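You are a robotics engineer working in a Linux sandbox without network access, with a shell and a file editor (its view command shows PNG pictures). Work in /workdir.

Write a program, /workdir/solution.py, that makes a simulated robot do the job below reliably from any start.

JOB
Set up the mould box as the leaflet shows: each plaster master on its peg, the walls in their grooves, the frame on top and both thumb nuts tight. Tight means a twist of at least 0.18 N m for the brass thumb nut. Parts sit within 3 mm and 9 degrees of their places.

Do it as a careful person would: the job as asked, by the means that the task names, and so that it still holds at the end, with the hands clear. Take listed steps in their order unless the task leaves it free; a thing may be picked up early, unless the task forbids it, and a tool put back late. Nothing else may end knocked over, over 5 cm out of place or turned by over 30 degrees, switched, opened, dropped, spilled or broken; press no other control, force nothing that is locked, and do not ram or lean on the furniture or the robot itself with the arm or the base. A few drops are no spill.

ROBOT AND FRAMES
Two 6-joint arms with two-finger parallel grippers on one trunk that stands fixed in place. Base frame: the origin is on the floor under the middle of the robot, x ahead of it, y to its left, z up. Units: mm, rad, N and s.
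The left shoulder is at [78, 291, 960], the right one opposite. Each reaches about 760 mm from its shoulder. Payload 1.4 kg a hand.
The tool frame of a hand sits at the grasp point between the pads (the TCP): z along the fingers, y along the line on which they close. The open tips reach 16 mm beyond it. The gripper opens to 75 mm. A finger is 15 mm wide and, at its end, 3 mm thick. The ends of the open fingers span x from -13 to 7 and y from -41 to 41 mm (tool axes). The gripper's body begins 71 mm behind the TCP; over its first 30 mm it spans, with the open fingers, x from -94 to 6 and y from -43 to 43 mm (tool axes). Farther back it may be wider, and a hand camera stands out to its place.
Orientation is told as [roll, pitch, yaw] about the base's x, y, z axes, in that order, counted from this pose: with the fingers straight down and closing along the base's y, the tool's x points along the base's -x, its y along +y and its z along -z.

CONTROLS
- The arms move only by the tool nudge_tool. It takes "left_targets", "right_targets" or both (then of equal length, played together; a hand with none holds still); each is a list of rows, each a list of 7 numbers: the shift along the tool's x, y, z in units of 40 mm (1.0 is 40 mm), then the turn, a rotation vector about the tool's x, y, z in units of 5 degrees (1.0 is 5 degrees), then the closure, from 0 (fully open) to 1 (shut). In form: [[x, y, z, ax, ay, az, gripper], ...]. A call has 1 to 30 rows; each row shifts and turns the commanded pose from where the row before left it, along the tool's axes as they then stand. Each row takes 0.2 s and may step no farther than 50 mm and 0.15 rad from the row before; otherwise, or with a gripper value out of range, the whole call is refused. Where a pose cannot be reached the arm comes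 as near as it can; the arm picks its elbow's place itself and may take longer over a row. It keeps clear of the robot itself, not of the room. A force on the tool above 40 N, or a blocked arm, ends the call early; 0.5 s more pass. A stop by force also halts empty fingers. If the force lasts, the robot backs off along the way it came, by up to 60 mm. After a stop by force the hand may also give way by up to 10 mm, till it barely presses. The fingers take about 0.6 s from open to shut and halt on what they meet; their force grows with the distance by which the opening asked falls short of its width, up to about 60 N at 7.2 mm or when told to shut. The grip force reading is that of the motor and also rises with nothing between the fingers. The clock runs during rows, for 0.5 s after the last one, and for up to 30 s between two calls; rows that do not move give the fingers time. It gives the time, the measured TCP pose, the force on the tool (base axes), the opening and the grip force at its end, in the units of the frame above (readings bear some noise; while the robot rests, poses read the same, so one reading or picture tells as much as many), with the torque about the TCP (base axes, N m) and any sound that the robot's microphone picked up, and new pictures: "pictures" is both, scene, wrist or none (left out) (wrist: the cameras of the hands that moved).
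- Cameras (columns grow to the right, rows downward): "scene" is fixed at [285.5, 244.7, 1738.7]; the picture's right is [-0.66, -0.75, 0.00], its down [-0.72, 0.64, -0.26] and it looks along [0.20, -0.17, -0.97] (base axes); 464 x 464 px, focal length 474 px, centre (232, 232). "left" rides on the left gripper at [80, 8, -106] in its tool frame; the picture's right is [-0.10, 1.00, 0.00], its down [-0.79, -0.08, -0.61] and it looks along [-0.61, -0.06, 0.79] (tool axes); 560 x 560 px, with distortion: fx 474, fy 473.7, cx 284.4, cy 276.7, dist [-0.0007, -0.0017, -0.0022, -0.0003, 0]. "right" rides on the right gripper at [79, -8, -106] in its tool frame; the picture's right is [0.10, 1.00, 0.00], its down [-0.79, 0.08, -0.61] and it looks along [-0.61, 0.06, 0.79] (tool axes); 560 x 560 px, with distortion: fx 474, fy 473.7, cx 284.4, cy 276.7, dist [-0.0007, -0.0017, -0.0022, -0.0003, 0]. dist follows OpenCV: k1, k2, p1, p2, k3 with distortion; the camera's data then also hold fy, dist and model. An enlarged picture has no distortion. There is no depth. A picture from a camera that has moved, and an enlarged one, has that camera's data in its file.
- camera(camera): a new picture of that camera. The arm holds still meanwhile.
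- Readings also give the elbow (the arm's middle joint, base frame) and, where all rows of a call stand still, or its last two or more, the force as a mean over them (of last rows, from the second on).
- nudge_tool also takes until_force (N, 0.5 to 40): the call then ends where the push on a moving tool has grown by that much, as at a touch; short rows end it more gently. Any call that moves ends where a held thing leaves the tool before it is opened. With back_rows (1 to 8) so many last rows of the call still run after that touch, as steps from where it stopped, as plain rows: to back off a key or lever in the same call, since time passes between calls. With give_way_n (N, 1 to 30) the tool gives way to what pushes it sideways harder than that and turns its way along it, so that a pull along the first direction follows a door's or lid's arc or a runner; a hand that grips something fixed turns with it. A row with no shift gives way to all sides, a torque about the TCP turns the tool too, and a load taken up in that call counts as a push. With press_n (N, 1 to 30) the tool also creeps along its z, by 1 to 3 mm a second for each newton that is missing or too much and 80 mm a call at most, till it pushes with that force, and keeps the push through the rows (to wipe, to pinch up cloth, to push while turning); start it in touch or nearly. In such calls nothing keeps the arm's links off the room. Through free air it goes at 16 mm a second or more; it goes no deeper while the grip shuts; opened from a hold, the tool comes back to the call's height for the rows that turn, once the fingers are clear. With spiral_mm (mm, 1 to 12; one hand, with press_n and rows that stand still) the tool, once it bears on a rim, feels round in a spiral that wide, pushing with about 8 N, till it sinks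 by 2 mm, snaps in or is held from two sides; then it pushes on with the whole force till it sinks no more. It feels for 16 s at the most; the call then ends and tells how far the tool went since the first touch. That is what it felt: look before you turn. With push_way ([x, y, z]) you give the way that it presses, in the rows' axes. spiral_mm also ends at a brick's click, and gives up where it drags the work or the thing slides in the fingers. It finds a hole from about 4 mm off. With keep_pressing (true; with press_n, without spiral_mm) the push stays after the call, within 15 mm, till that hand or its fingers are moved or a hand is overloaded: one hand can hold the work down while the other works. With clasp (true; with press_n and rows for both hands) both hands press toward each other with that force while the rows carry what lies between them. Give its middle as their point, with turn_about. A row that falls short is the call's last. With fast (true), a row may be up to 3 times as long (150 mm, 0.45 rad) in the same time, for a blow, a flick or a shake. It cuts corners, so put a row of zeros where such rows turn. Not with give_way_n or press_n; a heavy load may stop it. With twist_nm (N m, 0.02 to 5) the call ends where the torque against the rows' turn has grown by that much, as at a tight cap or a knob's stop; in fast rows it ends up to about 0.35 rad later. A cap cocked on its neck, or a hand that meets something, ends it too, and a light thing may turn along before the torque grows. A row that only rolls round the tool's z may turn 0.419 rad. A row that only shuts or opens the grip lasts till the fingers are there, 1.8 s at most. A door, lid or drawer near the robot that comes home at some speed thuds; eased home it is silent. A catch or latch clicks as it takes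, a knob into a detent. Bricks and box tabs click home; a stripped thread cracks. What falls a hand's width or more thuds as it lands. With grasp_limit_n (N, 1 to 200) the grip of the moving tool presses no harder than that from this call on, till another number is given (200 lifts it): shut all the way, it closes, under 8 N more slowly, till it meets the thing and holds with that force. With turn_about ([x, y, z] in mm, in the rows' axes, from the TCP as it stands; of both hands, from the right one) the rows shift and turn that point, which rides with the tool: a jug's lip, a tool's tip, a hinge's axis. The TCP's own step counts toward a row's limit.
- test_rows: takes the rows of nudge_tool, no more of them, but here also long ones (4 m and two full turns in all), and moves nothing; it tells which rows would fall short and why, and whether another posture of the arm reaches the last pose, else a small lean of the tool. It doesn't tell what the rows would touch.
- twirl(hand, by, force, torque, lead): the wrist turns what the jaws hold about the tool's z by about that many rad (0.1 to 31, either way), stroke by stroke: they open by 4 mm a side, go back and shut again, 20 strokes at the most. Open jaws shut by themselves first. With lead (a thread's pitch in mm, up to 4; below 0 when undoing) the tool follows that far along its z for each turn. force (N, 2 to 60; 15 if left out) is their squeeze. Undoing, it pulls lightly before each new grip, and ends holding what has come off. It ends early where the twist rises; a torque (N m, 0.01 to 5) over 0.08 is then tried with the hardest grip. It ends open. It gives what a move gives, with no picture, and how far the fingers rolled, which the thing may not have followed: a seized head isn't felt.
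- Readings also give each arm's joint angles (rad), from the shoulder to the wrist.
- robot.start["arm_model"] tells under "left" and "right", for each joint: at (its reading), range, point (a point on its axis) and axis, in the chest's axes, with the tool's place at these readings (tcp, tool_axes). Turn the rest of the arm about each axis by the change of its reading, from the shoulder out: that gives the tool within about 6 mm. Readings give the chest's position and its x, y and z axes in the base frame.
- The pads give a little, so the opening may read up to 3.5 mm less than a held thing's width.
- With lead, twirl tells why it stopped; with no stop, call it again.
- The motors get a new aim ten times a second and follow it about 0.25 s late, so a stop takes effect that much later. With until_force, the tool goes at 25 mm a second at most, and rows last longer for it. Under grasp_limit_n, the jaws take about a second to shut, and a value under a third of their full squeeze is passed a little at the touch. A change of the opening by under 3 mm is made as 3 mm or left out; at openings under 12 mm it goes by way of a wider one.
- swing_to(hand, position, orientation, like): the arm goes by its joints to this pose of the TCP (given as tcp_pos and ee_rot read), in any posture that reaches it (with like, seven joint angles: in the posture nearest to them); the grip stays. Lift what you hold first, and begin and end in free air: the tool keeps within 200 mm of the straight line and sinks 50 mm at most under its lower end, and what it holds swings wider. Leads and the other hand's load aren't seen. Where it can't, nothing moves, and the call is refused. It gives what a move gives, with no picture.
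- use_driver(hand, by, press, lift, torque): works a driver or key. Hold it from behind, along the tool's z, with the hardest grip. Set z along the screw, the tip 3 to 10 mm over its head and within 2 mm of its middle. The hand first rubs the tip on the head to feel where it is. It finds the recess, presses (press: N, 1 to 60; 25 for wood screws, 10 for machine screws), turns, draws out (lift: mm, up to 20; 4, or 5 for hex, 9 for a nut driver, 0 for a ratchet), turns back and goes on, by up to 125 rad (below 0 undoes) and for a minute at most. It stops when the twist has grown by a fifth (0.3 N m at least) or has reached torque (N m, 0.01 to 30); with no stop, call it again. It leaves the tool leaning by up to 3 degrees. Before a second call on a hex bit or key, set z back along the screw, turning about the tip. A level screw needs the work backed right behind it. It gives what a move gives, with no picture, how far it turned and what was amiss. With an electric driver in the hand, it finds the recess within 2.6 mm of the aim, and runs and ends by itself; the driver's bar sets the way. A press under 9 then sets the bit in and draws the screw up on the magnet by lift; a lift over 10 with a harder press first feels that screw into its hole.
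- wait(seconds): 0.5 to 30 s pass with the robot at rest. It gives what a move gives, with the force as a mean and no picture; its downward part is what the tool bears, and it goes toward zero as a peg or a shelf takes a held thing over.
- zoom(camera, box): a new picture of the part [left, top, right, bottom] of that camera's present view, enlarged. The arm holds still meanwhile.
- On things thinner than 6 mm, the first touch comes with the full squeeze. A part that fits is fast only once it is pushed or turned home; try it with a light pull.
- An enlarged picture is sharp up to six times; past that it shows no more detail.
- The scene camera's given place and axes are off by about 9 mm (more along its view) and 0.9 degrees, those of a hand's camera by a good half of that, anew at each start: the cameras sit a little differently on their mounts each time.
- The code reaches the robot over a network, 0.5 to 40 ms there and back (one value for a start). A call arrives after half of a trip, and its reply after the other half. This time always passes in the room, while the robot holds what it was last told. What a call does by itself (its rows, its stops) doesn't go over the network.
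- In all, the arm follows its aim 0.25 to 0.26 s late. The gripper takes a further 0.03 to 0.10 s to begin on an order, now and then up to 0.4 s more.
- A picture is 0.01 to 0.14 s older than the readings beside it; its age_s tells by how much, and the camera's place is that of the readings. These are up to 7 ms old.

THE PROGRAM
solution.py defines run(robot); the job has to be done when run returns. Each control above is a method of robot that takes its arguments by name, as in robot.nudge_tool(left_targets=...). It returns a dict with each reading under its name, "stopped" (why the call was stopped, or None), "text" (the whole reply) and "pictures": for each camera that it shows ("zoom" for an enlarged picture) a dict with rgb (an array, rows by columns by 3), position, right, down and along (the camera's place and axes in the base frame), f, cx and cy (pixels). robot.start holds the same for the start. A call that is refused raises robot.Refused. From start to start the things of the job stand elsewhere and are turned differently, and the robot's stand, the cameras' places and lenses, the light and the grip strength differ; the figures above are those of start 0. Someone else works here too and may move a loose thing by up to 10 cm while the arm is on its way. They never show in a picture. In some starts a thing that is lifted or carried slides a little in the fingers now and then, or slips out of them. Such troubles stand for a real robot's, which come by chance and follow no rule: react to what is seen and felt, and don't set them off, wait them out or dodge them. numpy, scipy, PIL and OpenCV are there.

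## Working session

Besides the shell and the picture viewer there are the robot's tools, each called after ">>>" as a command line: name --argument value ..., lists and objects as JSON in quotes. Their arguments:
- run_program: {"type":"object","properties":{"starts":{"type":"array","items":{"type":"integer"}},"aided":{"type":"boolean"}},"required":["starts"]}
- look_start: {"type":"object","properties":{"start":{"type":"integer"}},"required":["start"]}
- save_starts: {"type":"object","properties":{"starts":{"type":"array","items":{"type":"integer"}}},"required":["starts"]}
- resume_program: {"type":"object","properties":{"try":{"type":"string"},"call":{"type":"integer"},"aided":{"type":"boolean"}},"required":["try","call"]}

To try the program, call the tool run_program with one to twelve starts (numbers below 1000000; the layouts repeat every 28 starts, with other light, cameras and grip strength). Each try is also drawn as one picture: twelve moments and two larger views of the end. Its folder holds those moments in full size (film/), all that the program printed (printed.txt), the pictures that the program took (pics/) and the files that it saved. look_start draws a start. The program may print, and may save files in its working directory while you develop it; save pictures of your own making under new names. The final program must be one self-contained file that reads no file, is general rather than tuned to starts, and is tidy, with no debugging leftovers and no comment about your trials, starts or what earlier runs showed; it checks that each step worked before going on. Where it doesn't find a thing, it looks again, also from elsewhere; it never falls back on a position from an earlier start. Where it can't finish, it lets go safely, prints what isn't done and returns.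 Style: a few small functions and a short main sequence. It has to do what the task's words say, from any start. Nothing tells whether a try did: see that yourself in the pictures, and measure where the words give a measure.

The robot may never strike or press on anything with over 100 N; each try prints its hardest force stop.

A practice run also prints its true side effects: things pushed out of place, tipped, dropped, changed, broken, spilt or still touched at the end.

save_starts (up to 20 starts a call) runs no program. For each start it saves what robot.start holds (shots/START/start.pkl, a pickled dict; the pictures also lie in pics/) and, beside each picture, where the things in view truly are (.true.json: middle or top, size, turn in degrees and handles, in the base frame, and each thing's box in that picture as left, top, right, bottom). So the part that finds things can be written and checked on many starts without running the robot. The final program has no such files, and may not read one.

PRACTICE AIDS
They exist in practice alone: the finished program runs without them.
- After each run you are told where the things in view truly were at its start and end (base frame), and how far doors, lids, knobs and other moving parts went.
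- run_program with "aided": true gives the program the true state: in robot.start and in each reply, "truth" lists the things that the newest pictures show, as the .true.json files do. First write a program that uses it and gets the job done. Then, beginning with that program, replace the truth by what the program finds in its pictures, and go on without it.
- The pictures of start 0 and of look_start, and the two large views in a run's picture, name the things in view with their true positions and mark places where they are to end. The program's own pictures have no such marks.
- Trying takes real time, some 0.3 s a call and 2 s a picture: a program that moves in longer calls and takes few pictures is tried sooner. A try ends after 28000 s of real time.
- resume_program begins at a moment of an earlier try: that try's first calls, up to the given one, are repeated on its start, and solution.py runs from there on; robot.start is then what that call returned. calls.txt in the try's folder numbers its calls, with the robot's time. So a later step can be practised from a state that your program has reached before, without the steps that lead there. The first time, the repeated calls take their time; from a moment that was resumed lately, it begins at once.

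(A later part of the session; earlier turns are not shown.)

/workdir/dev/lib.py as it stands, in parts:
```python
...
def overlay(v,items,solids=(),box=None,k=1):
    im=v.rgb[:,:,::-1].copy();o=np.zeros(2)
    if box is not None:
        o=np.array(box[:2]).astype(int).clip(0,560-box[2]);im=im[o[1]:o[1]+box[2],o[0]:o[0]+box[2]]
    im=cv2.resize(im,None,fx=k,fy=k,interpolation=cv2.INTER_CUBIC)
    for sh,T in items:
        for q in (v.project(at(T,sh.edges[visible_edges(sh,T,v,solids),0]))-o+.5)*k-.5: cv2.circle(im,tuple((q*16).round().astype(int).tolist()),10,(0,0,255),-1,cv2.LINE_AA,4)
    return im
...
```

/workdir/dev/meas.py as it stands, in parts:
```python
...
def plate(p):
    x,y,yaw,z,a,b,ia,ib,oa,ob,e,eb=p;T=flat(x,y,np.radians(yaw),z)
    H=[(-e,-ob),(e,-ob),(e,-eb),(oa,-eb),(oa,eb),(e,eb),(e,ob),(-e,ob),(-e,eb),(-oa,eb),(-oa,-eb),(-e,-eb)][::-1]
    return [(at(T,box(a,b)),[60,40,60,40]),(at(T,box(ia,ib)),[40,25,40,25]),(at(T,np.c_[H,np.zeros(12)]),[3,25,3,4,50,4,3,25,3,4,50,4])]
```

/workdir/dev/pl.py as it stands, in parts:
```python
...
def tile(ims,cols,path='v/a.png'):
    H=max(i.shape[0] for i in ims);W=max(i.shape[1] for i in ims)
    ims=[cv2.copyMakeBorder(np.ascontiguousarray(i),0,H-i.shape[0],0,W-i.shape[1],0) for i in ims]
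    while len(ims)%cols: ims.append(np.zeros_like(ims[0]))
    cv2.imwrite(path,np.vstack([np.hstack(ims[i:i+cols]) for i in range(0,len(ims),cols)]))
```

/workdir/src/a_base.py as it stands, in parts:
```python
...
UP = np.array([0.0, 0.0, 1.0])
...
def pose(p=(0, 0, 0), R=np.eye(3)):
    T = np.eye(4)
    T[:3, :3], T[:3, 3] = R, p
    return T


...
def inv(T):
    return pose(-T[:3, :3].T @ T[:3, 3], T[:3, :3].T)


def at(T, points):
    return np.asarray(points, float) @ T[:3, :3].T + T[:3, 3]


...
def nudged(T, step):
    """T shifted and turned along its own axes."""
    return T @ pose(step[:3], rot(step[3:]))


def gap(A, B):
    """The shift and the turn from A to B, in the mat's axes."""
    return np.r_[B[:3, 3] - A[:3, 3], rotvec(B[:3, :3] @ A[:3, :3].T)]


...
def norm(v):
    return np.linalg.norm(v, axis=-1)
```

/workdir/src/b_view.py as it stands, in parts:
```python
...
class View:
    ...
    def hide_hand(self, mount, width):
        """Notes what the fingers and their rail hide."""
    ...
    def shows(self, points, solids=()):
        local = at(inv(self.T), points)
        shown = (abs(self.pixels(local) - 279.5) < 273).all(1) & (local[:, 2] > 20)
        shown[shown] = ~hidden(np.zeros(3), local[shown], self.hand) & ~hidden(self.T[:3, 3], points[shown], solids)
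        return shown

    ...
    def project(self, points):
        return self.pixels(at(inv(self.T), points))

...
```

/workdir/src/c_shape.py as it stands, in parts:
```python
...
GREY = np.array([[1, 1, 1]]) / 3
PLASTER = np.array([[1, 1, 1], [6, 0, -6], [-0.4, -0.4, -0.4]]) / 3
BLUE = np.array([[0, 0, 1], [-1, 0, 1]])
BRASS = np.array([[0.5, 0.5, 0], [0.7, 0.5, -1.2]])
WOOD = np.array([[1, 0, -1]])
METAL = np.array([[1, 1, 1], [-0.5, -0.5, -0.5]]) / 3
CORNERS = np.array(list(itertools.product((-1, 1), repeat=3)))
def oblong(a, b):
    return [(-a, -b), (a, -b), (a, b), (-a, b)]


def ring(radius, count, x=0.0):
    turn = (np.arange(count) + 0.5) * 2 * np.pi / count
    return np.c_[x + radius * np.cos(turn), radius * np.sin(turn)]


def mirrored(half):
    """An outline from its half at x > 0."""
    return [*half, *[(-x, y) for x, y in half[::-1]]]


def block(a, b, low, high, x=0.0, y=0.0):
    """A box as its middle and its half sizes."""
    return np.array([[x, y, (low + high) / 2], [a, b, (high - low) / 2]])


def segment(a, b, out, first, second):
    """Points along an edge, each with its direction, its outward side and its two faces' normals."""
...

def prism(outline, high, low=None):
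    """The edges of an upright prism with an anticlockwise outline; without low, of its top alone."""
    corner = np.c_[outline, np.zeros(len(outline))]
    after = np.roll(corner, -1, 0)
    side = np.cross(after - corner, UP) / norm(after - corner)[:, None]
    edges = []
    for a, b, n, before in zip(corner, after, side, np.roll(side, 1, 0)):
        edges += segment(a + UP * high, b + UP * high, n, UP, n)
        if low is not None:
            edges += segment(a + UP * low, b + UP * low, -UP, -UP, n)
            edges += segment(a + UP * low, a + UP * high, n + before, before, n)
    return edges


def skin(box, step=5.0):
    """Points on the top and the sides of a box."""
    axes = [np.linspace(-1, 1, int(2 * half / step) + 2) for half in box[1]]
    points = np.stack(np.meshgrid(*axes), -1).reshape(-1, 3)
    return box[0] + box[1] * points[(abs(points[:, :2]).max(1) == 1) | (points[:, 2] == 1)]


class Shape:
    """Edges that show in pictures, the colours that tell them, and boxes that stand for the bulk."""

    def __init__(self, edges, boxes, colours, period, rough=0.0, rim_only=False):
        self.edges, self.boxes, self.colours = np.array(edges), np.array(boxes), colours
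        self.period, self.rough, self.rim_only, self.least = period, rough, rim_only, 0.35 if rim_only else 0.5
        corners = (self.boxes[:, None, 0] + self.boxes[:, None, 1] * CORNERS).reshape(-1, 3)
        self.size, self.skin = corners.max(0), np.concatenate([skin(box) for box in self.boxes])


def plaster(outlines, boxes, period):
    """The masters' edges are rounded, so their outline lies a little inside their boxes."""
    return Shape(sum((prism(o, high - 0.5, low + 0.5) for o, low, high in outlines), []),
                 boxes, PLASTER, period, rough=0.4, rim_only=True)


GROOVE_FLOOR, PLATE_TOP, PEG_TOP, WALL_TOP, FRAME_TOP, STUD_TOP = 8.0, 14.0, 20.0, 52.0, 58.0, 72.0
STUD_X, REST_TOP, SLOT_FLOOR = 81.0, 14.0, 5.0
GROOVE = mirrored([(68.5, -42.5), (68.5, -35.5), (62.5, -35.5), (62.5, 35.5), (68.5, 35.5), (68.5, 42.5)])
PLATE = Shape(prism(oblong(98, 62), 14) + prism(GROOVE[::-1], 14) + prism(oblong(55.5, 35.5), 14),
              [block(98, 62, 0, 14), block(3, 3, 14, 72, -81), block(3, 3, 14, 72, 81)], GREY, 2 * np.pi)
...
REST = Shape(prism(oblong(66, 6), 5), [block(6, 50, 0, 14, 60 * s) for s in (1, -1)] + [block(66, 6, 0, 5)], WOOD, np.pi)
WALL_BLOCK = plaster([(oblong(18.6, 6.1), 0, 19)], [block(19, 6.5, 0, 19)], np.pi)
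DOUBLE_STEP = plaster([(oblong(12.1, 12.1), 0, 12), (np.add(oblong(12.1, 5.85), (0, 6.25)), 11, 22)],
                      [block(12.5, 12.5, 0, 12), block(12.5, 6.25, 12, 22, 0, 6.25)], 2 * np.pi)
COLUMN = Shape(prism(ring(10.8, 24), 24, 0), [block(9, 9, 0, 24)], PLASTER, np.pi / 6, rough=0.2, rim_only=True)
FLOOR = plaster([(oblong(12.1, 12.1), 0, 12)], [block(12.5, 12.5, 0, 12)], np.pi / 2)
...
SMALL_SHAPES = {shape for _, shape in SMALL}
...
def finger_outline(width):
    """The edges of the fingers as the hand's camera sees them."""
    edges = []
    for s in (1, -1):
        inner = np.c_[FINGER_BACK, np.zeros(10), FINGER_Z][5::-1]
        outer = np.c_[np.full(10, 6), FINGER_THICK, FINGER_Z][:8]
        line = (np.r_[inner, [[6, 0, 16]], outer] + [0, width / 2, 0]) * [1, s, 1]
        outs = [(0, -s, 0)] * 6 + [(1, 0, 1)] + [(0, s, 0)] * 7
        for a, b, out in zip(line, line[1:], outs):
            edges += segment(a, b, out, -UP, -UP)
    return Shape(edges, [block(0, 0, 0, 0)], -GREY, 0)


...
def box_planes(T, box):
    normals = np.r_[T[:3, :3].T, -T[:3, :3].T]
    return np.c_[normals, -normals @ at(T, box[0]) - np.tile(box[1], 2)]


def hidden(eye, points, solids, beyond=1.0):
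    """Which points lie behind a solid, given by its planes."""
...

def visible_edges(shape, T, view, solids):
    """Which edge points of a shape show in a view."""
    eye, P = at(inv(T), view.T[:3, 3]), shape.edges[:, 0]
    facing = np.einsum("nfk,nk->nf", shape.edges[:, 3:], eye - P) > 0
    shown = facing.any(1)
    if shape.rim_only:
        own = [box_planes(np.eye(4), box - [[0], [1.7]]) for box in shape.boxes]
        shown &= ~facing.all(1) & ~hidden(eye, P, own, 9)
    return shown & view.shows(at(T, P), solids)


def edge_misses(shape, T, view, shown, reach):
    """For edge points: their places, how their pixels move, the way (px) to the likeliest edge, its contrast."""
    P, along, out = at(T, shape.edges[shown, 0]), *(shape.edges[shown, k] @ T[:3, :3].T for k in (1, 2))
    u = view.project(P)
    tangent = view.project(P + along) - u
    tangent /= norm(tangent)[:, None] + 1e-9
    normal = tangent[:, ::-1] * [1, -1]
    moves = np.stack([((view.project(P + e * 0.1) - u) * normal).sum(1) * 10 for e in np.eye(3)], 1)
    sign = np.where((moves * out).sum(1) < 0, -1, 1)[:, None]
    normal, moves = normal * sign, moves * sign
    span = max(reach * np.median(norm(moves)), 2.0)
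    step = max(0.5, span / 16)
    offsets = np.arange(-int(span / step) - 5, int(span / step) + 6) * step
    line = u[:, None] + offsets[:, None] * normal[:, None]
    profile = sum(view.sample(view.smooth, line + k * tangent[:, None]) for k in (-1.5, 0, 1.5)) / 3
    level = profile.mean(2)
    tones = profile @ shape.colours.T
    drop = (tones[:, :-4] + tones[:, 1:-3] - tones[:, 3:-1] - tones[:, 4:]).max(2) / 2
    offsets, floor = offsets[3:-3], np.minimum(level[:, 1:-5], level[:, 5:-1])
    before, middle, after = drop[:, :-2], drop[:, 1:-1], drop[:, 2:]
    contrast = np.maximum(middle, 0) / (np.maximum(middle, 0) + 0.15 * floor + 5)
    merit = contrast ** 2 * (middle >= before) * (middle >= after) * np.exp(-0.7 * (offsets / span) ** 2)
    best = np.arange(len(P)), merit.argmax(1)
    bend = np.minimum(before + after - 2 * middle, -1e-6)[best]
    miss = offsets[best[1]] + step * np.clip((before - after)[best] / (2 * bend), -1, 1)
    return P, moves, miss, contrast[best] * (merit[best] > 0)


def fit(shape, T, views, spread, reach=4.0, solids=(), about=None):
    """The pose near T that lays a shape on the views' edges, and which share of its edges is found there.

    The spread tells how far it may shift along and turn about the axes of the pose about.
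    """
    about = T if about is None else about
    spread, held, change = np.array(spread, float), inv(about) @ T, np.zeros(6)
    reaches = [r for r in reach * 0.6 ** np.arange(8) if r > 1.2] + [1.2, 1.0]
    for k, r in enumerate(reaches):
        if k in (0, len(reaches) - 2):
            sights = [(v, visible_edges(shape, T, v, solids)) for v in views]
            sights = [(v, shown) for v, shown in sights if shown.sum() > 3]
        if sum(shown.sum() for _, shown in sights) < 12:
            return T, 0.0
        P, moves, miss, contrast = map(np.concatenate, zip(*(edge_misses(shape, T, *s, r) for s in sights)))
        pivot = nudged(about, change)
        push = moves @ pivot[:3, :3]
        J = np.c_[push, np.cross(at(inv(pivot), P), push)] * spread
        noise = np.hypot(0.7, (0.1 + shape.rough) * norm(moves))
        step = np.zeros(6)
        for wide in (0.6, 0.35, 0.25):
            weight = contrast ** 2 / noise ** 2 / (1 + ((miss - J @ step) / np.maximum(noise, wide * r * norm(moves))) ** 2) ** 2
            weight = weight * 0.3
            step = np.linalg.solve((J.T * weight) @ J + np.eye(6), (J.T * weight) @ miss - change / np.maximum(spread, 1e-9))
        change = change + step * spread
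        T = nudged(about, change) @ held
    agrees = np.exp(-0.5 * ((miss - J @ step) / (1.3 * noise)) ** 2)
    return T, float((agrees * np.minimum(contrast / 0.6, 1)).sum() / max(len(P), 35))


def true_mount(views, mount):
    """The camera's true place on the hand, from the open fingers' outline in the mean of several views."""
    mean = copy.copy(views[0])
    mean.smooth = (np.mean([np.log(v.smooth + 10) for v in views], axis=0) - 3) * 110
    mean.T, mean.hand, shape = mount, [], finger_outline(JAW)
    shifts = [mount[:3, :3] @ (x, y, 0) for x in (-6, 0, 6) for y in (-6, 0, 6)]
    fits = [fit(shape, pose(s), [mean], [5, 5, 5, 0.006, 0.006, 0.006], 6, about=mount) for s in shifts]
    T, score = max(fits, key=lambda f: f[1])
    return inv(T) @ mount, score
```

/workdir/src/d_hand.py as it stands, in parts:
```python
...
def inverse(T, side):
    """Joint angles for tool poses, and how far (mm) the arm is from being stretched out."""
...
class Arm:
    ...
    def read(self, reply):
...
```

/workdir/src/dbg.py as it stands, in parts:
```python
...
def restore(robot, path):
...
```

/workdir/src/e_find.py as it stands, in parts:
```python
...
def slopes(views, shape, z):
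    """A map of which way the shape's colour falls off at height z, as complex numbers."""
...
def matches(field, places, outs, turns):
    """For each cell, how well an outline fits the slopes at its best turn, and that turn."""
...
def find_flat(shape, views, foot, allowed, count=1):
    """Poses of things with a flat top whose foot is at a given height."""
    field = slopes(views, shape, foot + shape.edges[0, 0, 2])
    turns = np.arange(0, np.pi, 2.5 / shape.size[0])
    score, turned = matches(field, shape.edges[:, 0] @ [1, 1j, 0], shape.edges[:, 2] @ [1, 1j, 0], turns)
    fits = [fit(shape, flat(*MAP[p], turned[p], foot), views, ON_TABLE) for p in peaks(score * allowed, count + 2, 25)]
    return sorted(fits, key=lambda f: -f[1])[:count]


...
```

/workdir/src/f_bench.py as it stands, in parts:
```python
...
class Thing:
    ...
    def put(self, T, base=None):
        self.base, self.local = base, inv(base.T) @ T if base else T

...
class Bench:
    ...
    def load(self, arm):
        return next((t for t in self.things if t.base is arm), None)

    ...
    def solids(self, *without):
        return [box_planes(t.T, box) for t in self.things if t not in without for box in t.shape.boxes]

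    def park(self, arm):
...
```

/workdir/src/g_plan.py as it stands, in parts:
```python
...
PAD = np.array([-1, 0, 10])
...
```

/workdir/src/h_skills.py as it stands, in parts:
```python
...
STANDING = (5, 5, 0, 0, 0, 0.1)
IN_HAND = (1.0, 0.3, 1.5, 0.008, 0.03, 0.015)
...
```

View /workdir/v/a.png

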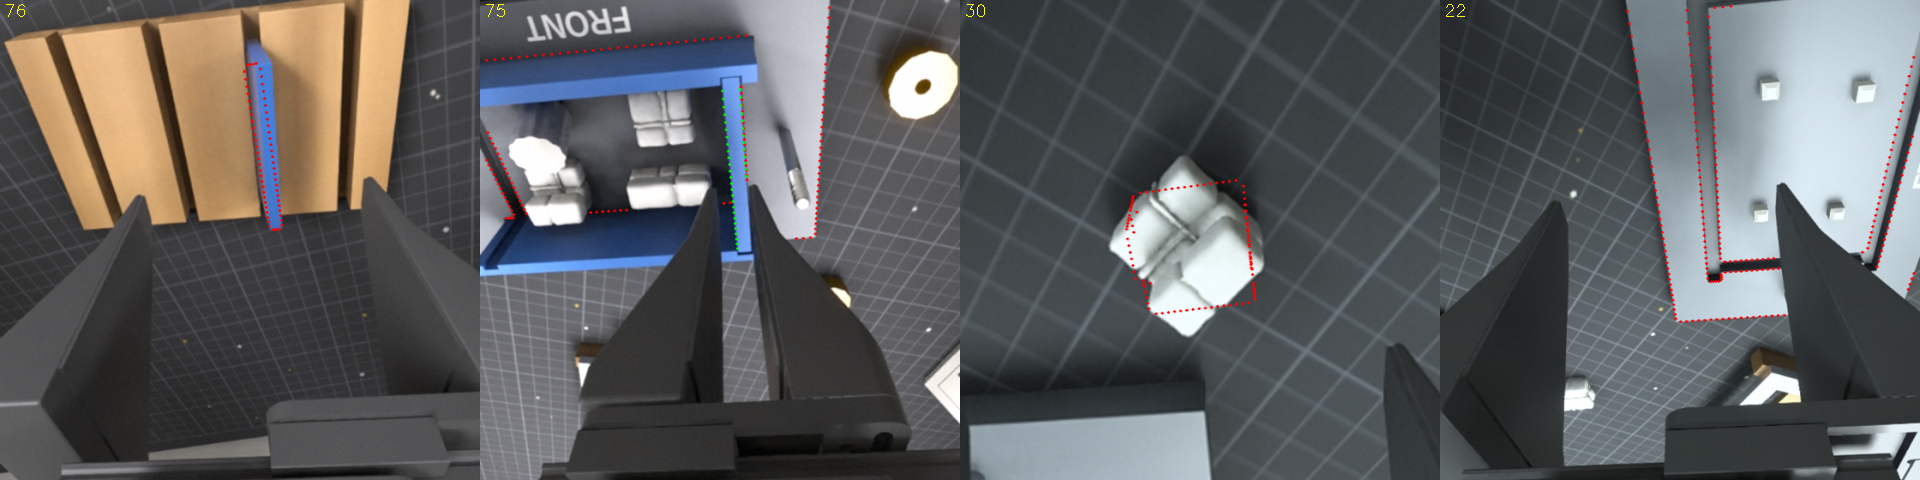

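```bash
cd /workdir && cat > dev/ed.py <<'EOF'
def sub(path,old,new):
    path='/workdir/src/'+path;s=open(path).read();assert s.count(old)>=1,(path,old);open(path,'w').write(s.replace(old,new))
def between(path,a,b,new):
    path='/workdir/src/'+path;s=open(path).read();i=s.index(a);j=s.index(b,i+1) if b else len(s);open(path,'w').write(s[:i]+new+s[j:])
EOF
python3 - <<'EOF'
exec(open('/workdir/dev/ed.py').read())
between('c_shape.py','class Shape:','def plaster','''class Shape:
    """Edges that show in pictures, the colours that tell them, and boxes that stand for the bulk.

    Plain edges show from all sides, rim edges only where they bound the shape's outline.
    """

    def __init__(self, plain, rim, boxes, colours, period, rough=0.0):
        self.edges, self.rim = np.array(plain + rim), np.arange(len(plain + rim)) >= len(plain)
        self.boxes, self.colours, self.period, self.rough = np.array(boxes), colours, period, rough
        corners = (self.boxes[:, None, 0] + self.boxes[:, None, 1] * CORNERS).reshape(-1, 3)
        self.size, self.skin = corners.max(0), np.concatenate([skin(box) for box in self.boxes])


''')
between('c_shape.py','def prism','def skin','''def prism(outline, high, low=None):
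    """The edges of an upright prism with an anticlockwise outline; without low, of its top alone."""
    corner = np.c_[outline, np.zeros(len(outline))]
    after = np.roll(corner, -1, 0)
    side = np.cross(after - corner, UP) / norm(after - corner)[:, None]
    edges = [e for a, b, n in zip(corner, after, side) for e in segment(a + UP * high, b + UP * high, n, UP, n)]
    for a, b, n, before in zip(corner, after, side, np.roll(side, 1, 0)) if low is not None else ():
        edges += segment(a + UP * low, b + UP * low, -UP, -UP, n)
        edges += segment(a + UP * low, a + UP * high, n + before, before, n)
    return edges


def flanks(outline, high):
    """The edges of a prism other than those of its top."""
    return prism(outline, high, 0)[len(prism(outline, high)):]


''')
between('c_shape.py','def plaster','GROOVE_FLOOR,','''def plaster(outlines, boxes, period):
    """The masters' edges are rounded, so their outline lies a little inside their boxes."""
    return Shape([], sum((prism(o, high - 0.5, low + 0.5) for o, low, high in outlines), []), boxes, PLASTER, period, 0.4)


''')
between('c_shape.py','PLATE = Shape','WALL_BLOCK =','''NOTCHED = mirrored([(55.5, -3), (55.5, -0.5), (62.5, -0.5), (62.5, -3), (68, -3), (68, 3)])
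PLATE = Shape(prism(oblong(98, 62), 14) + prism(GROOVE[::-1], 14) + prism(oblong(55.5, 35.5), 14), [],
              [block(98, 62, 0, 14), block(3, 3, 14, 72, -81), block(3, 3, 14, 72, 81)], GREY, 2 * np.pi)
LONG_WALL = Shape(prism(NOTCHED, 44), flanks(oblong(68, 3), 44), [block(68, 3, 0, 44)], BLUE, 2 * np.pi)
SHORT_WALL = Shape(prism(oblong(38, 3), 44), flanks(oblong(38, 3), 44), [block(38, 3, 0, 44)], BLUE, np.pi)
FRAME = Shape(prism(mirrored([(68, -46), (68, -15), (92, -15), (92, 15), (68, 15), (68, 46)]), 6)
              + prism(oblong(53, 33)[::-1], 6) + prism(ring(3.75, 8, 81)[::-1], 6) + prism(ring(3.75, 8, -81)[::-1], 6), [],
              [block(68, 6.5, 0, 6, 0, 39.5 * s) for s in (1, -1)] + [block(7.5, 46, 0, 6, 60.5 * s) for s in (1, -1)]
              + [block(12, 15, 0, 6, 80 * s) for s in (1, -1)], METAL, np.pi)
NUT = Shape(prism(ring(13.5, 12), 15) + prism(ring(3.3, 8)[::-1], 15), [], [block(12, 12, 0, 15)], BRASS, np.pi / 6)
HOLDER = Shape(prism(oblong(50, 85), 19), [], [block(50, 85, 0, 19)], WOOD, np.pi)
REST = Shape(prism(oblong(66, 6), 5), [], [block(6, 50, 0, 14, 60 * s) for s in (1, -1)] + [block(66, 6, 0, 5)], WOOD, np.pi)
''')
sub('c_shape.py','COLUMN = Shape(prism(ring(10.8, 24), 24, 0), [block(9, 9, 0, 24)], PLASTER, np.pi / 6, rough=0.2, rim_only=True)','COLUMN = Shape([], prism(ring(10.7, 48), 24, 0), [block(9, 9, 0, 24)], PLASTER, np.pi / 6, 0.3)')
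sub('c_shape.py','return Shape(edges, [block(0, 0, 0, 0)], -GREY, 0)','return Shape(edges, [], [block(0, 0, 0, 0)], -GREY, 0)')
between('c_shape.py','def visible_edges','def edge_misses','''def visible_edges(shape, T, view, solids):
    """Which edge points of a shape show in a view."""
    eye, P = at(inv(T), view.T[:3, 3]), shape.edges[:, 0]
    facing = np.einsum("nfk,nk->nf", shape.edges[:, 3:], eye - P) > 0
    shown = facing.any(1) & ~(shape.rim & facing.all(1))
    own = [box_planes(np.eye(4), box - [[0], [1.7]]) for box in shape.boxes]
    shown[shown & shape.rim] = ~hidden(eye, P[shown & shape.rim], own, 9)
    shown[shown] = view.shows(at(T, P[shown]), solids)
    return shown


''')
sub('c_shape.py','''    return P, moves, miss, contrast[best] * (merit[best] > 0)''','''    return P, moves, miss, contrast[best] * (merit[best] > 0), np.hypot(0.7, (0.1 + shape.rough) * norm(moves))''')
between('c_shape.py','def fit(','def true_mount','''def fit(shape, T, views, spread, reach=4.0, solids=(), about=None, riders=()):
    """The pose near T that lays a shape on the views' edges, and which share of its edges is found there.

    The spread tells how far it may shift along and turn about the axes of the pose about.
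    Riders (shape, place on it, solids that may hide it) move with it and count too.
    """
    about = T if about is None else about
    spread, held, change = np.array(spread, float), inv(about) @ T, np.zeros(6)
    reaches = [r for r in reach * 0.6 ** np.arange(8) if r > 1.2] + [1.2, 1.0]
    for k, r in enumerate(reaches):
        if k in (0, len(reaches) - 2):
            sights = [(s, place, v, visible_edges(s, T @ place, v, hiding))
                      for s, place, hiding in [(shape, np.eye(4), solids), *riders] for v in views]
        found = [edge_misses(s, T @ place, v, shown, r) for s, place, v, shown in sights if shown.sum() > 3]
        if sum(len(f[0]) for f in found) < 12:
            return T, 0.0
        P, moves, miss, contrast, noise = map(np.concatenate, zip(*found))
        pivot = nudged(about, change)
        push = moves @ pivot[:3, :3]
        J = np.c_[push, np.cross(at(inv(pivot), P), push)] * spread
        step = np.zeros(6)
        for wide in (0.6, 0.35, 0.25):
            outlying = (miss - J @ step) / np.maximum(noise, wide * r * norm(moves))
            weight = 0.3 * (contrast / noise / (1 + outlying ** 2)) ** 2
            step = np.linalg.solve((J.T * weight) @ J + np.eye(6), (J.T * weight) @ miss - change / np.maximum(spread, 1e-9))
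        change = change + step * spread
        T = nudged(about, change) @ held
    agrees = np.exp(-0.5 * ((miss - J @ step) / (1.3 * noise)) ** 2)
    return T, float((agrees * np.minimum(contrast / 0.6, 1)).sum() / max(len(P), 28))


''')
sub('e_find.py','''    field = slopes(views, shape, foot + shape.edges[0, 0, 2])
    turns = np.arange(0, np.pi, 2.5 / shape.size[0])
    score, turned = matches(field, shape.edges[:, 0] @ [1, 1j, 0], shape.edges[:, 2] @ [1, 1j, 0], turns)''','''    top = shape.edges[~shape.rim]
    turns = np.arange(0, np.pi, 2.5 / shape.size[:2].max())
    score, turned = matches(slopes(views, shape, foot + top[0, 0, 2]), top[:, 0] @ [1, 1j, 0], top[:, 2] @ [1, 1j, 0], turns)''')
sub('f_bench.py','''        return [box_planes(t.T, box) for t in self.things if t not in without for box in t.shape.boxes]
''','''        """What may hide edges or stand too close to them."""
        return [box_planes(t.T, box + [[0, 0, 0], [1, 1, 0]]) for t in self.things if t not in without for box in t.shape.boxes]

    def fit(self, thing, T, views, spread, reach):
        """Fits a thing, with the walls and the frame that ride on it, from a guess at its pose."""
        about = thing.base.T @ pose(PAD) if thing.base in self.arms else None
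        was = thing.local
        thing.put(T, thing.base)
        riders = [(t.shape, t.local, self.solids(t)) for t in self.things if t.base is thing and t.shape not in SMALL_SHAPES]
        found = fit(thing.shape, T, views, spread, reach, self.solids(thing), about, riders)
        thing.local = was
        return found
''')
EOF
cat > dev/t4.py <<'EOF'
# refit on saved views: t4.py run ckcall view... 
exec(open('/workdir/dev/lib.py').read())
R=glob.glob('/workdir/runs/'+sys.argv[1])[0];b=restore(None,f'{R}/ck_{sys.argv[2]}.pkl');ims=[]
tr=[t for t in load(R,int(sys.argv[3])).d['truth'] if 'plate' in t['name']]
for n in map(int,sys.argv[3:]):
    v=load(R,n);v.hide_hand(v.d['mount'],v.width);arm=getattr(b,v.d['name'])
    t=b.load(arm);it=[]
    if t:
        arm.error=arm.error*0;arm.q=inverse(v.d['tool'],arm.side)[0]
        T,s=b.fit(t,t.T,[v],IN_HAND,2.5);print(n,'load',gap(t.T,T)[:3],np.degrees(gap(t.T,T)[3:]),round(s,2),end=' ');it.append((t,T))
    T,s=b.fit(b.plate,b.plate.T,[v],STANDING,4);print(n,'plate',gap(b.plate.T,T)[:2],np.degrees(gap(b.plate.T,T)[5]).round(2),round(s,2))
    im=overlay(v,[(PLATE,T)],b.solids(b.plate))
    for x in b.things:
        if x.base is b.plate and x.shape not in SMALL_SHAPES or x is t:
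            U=it[0][1] if x is t else T@x.local
            for q in v.project(at(U,x.shape.edges[visible_edges(x.shape,U,v,b.solids(x)),0])): cv2.circle(im,tuple(q.round().astype(int).tolist()),1,(0,255,0) if x is t else (0,255,255),-1)
    ims.append(im)
tile(ims,4)
EOF
ls runs/021_start3/ck*|tr '\n' ' '; python3 dev/t4.py 021_start3 104 36 37 38;  python3 dev/t4.py 021_start3 279 83;python3 dev/t4.py 021_start3 249 75 76 77 78
```

```text
runs/021_start3/ck_104.pkl runs/021_start3/ck_123.pkl runs/021_start3/ck_134.pkl runs/021_start3/ck_159.pkl runs/021_start3/ck_167.pkl runs/021_start3/ck_181.pkl runs/021_start3/ck_193.pkl runs/021_start3/ck_215.pkl runs/021_start3/ck_224.pkl runs/021_start3/ck_240.pkl runs/021_start3/ck_249.pkl runs/021_start3/ck_267.pkl runs/021_start3/ck_279.pkl runs/021_start3/ck_42.pkl runs/021_start3/ck_52.pkl runs/021_start3/ck_67.pkl runs/021_start3/ck_76.pkl runs/021_start3/ck_94.pkl 36 load [ 0.03  0.   -0.02] [ 0.   -0.03 -0.  ] 0.71 36 plate [0.35 0.11] 0.02 0.94
37 load [ 0.02 -0.02  0.01] [-0.02 -0.02  0.  ] 0.59 37 plate [ 0.04 -0.06] 0.01 0.93
38 load [-0.01  0.01 -0.12] [-0.02 -0.03 -0.  ] 0.72 38 plate [ 0.06 -0.11] 0.02 0.91
83 load [ 0.   -0.08 -0.01] [0.02 0.01 0.02] 0.92 83 plate [2.83 3.33] -0.99 0.15
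75 load [-0.02 -0.42 -0.2 ] [-0.49  0.04 -0.16] 0.87 75 plate [0. 0.] 0.0 0.0
76 load [-0.3   0.04  0.02] [ 0.14  0.47 -0.09] 0.87 76 plate [-0.12 -0.76] -0.07 0.53
77 load [-0.25 -0.03  0.03] [ 0.06  0.41 -0.1 ] 0.86 77 plate [-0.1  -0.71] -0.13 0.54
78 load [ 0.35 -0.05  0.13] [ 0.04 -0.22  0.03] 0.93 78 plate [-0.06 -0.74] -0.14 0.54
```

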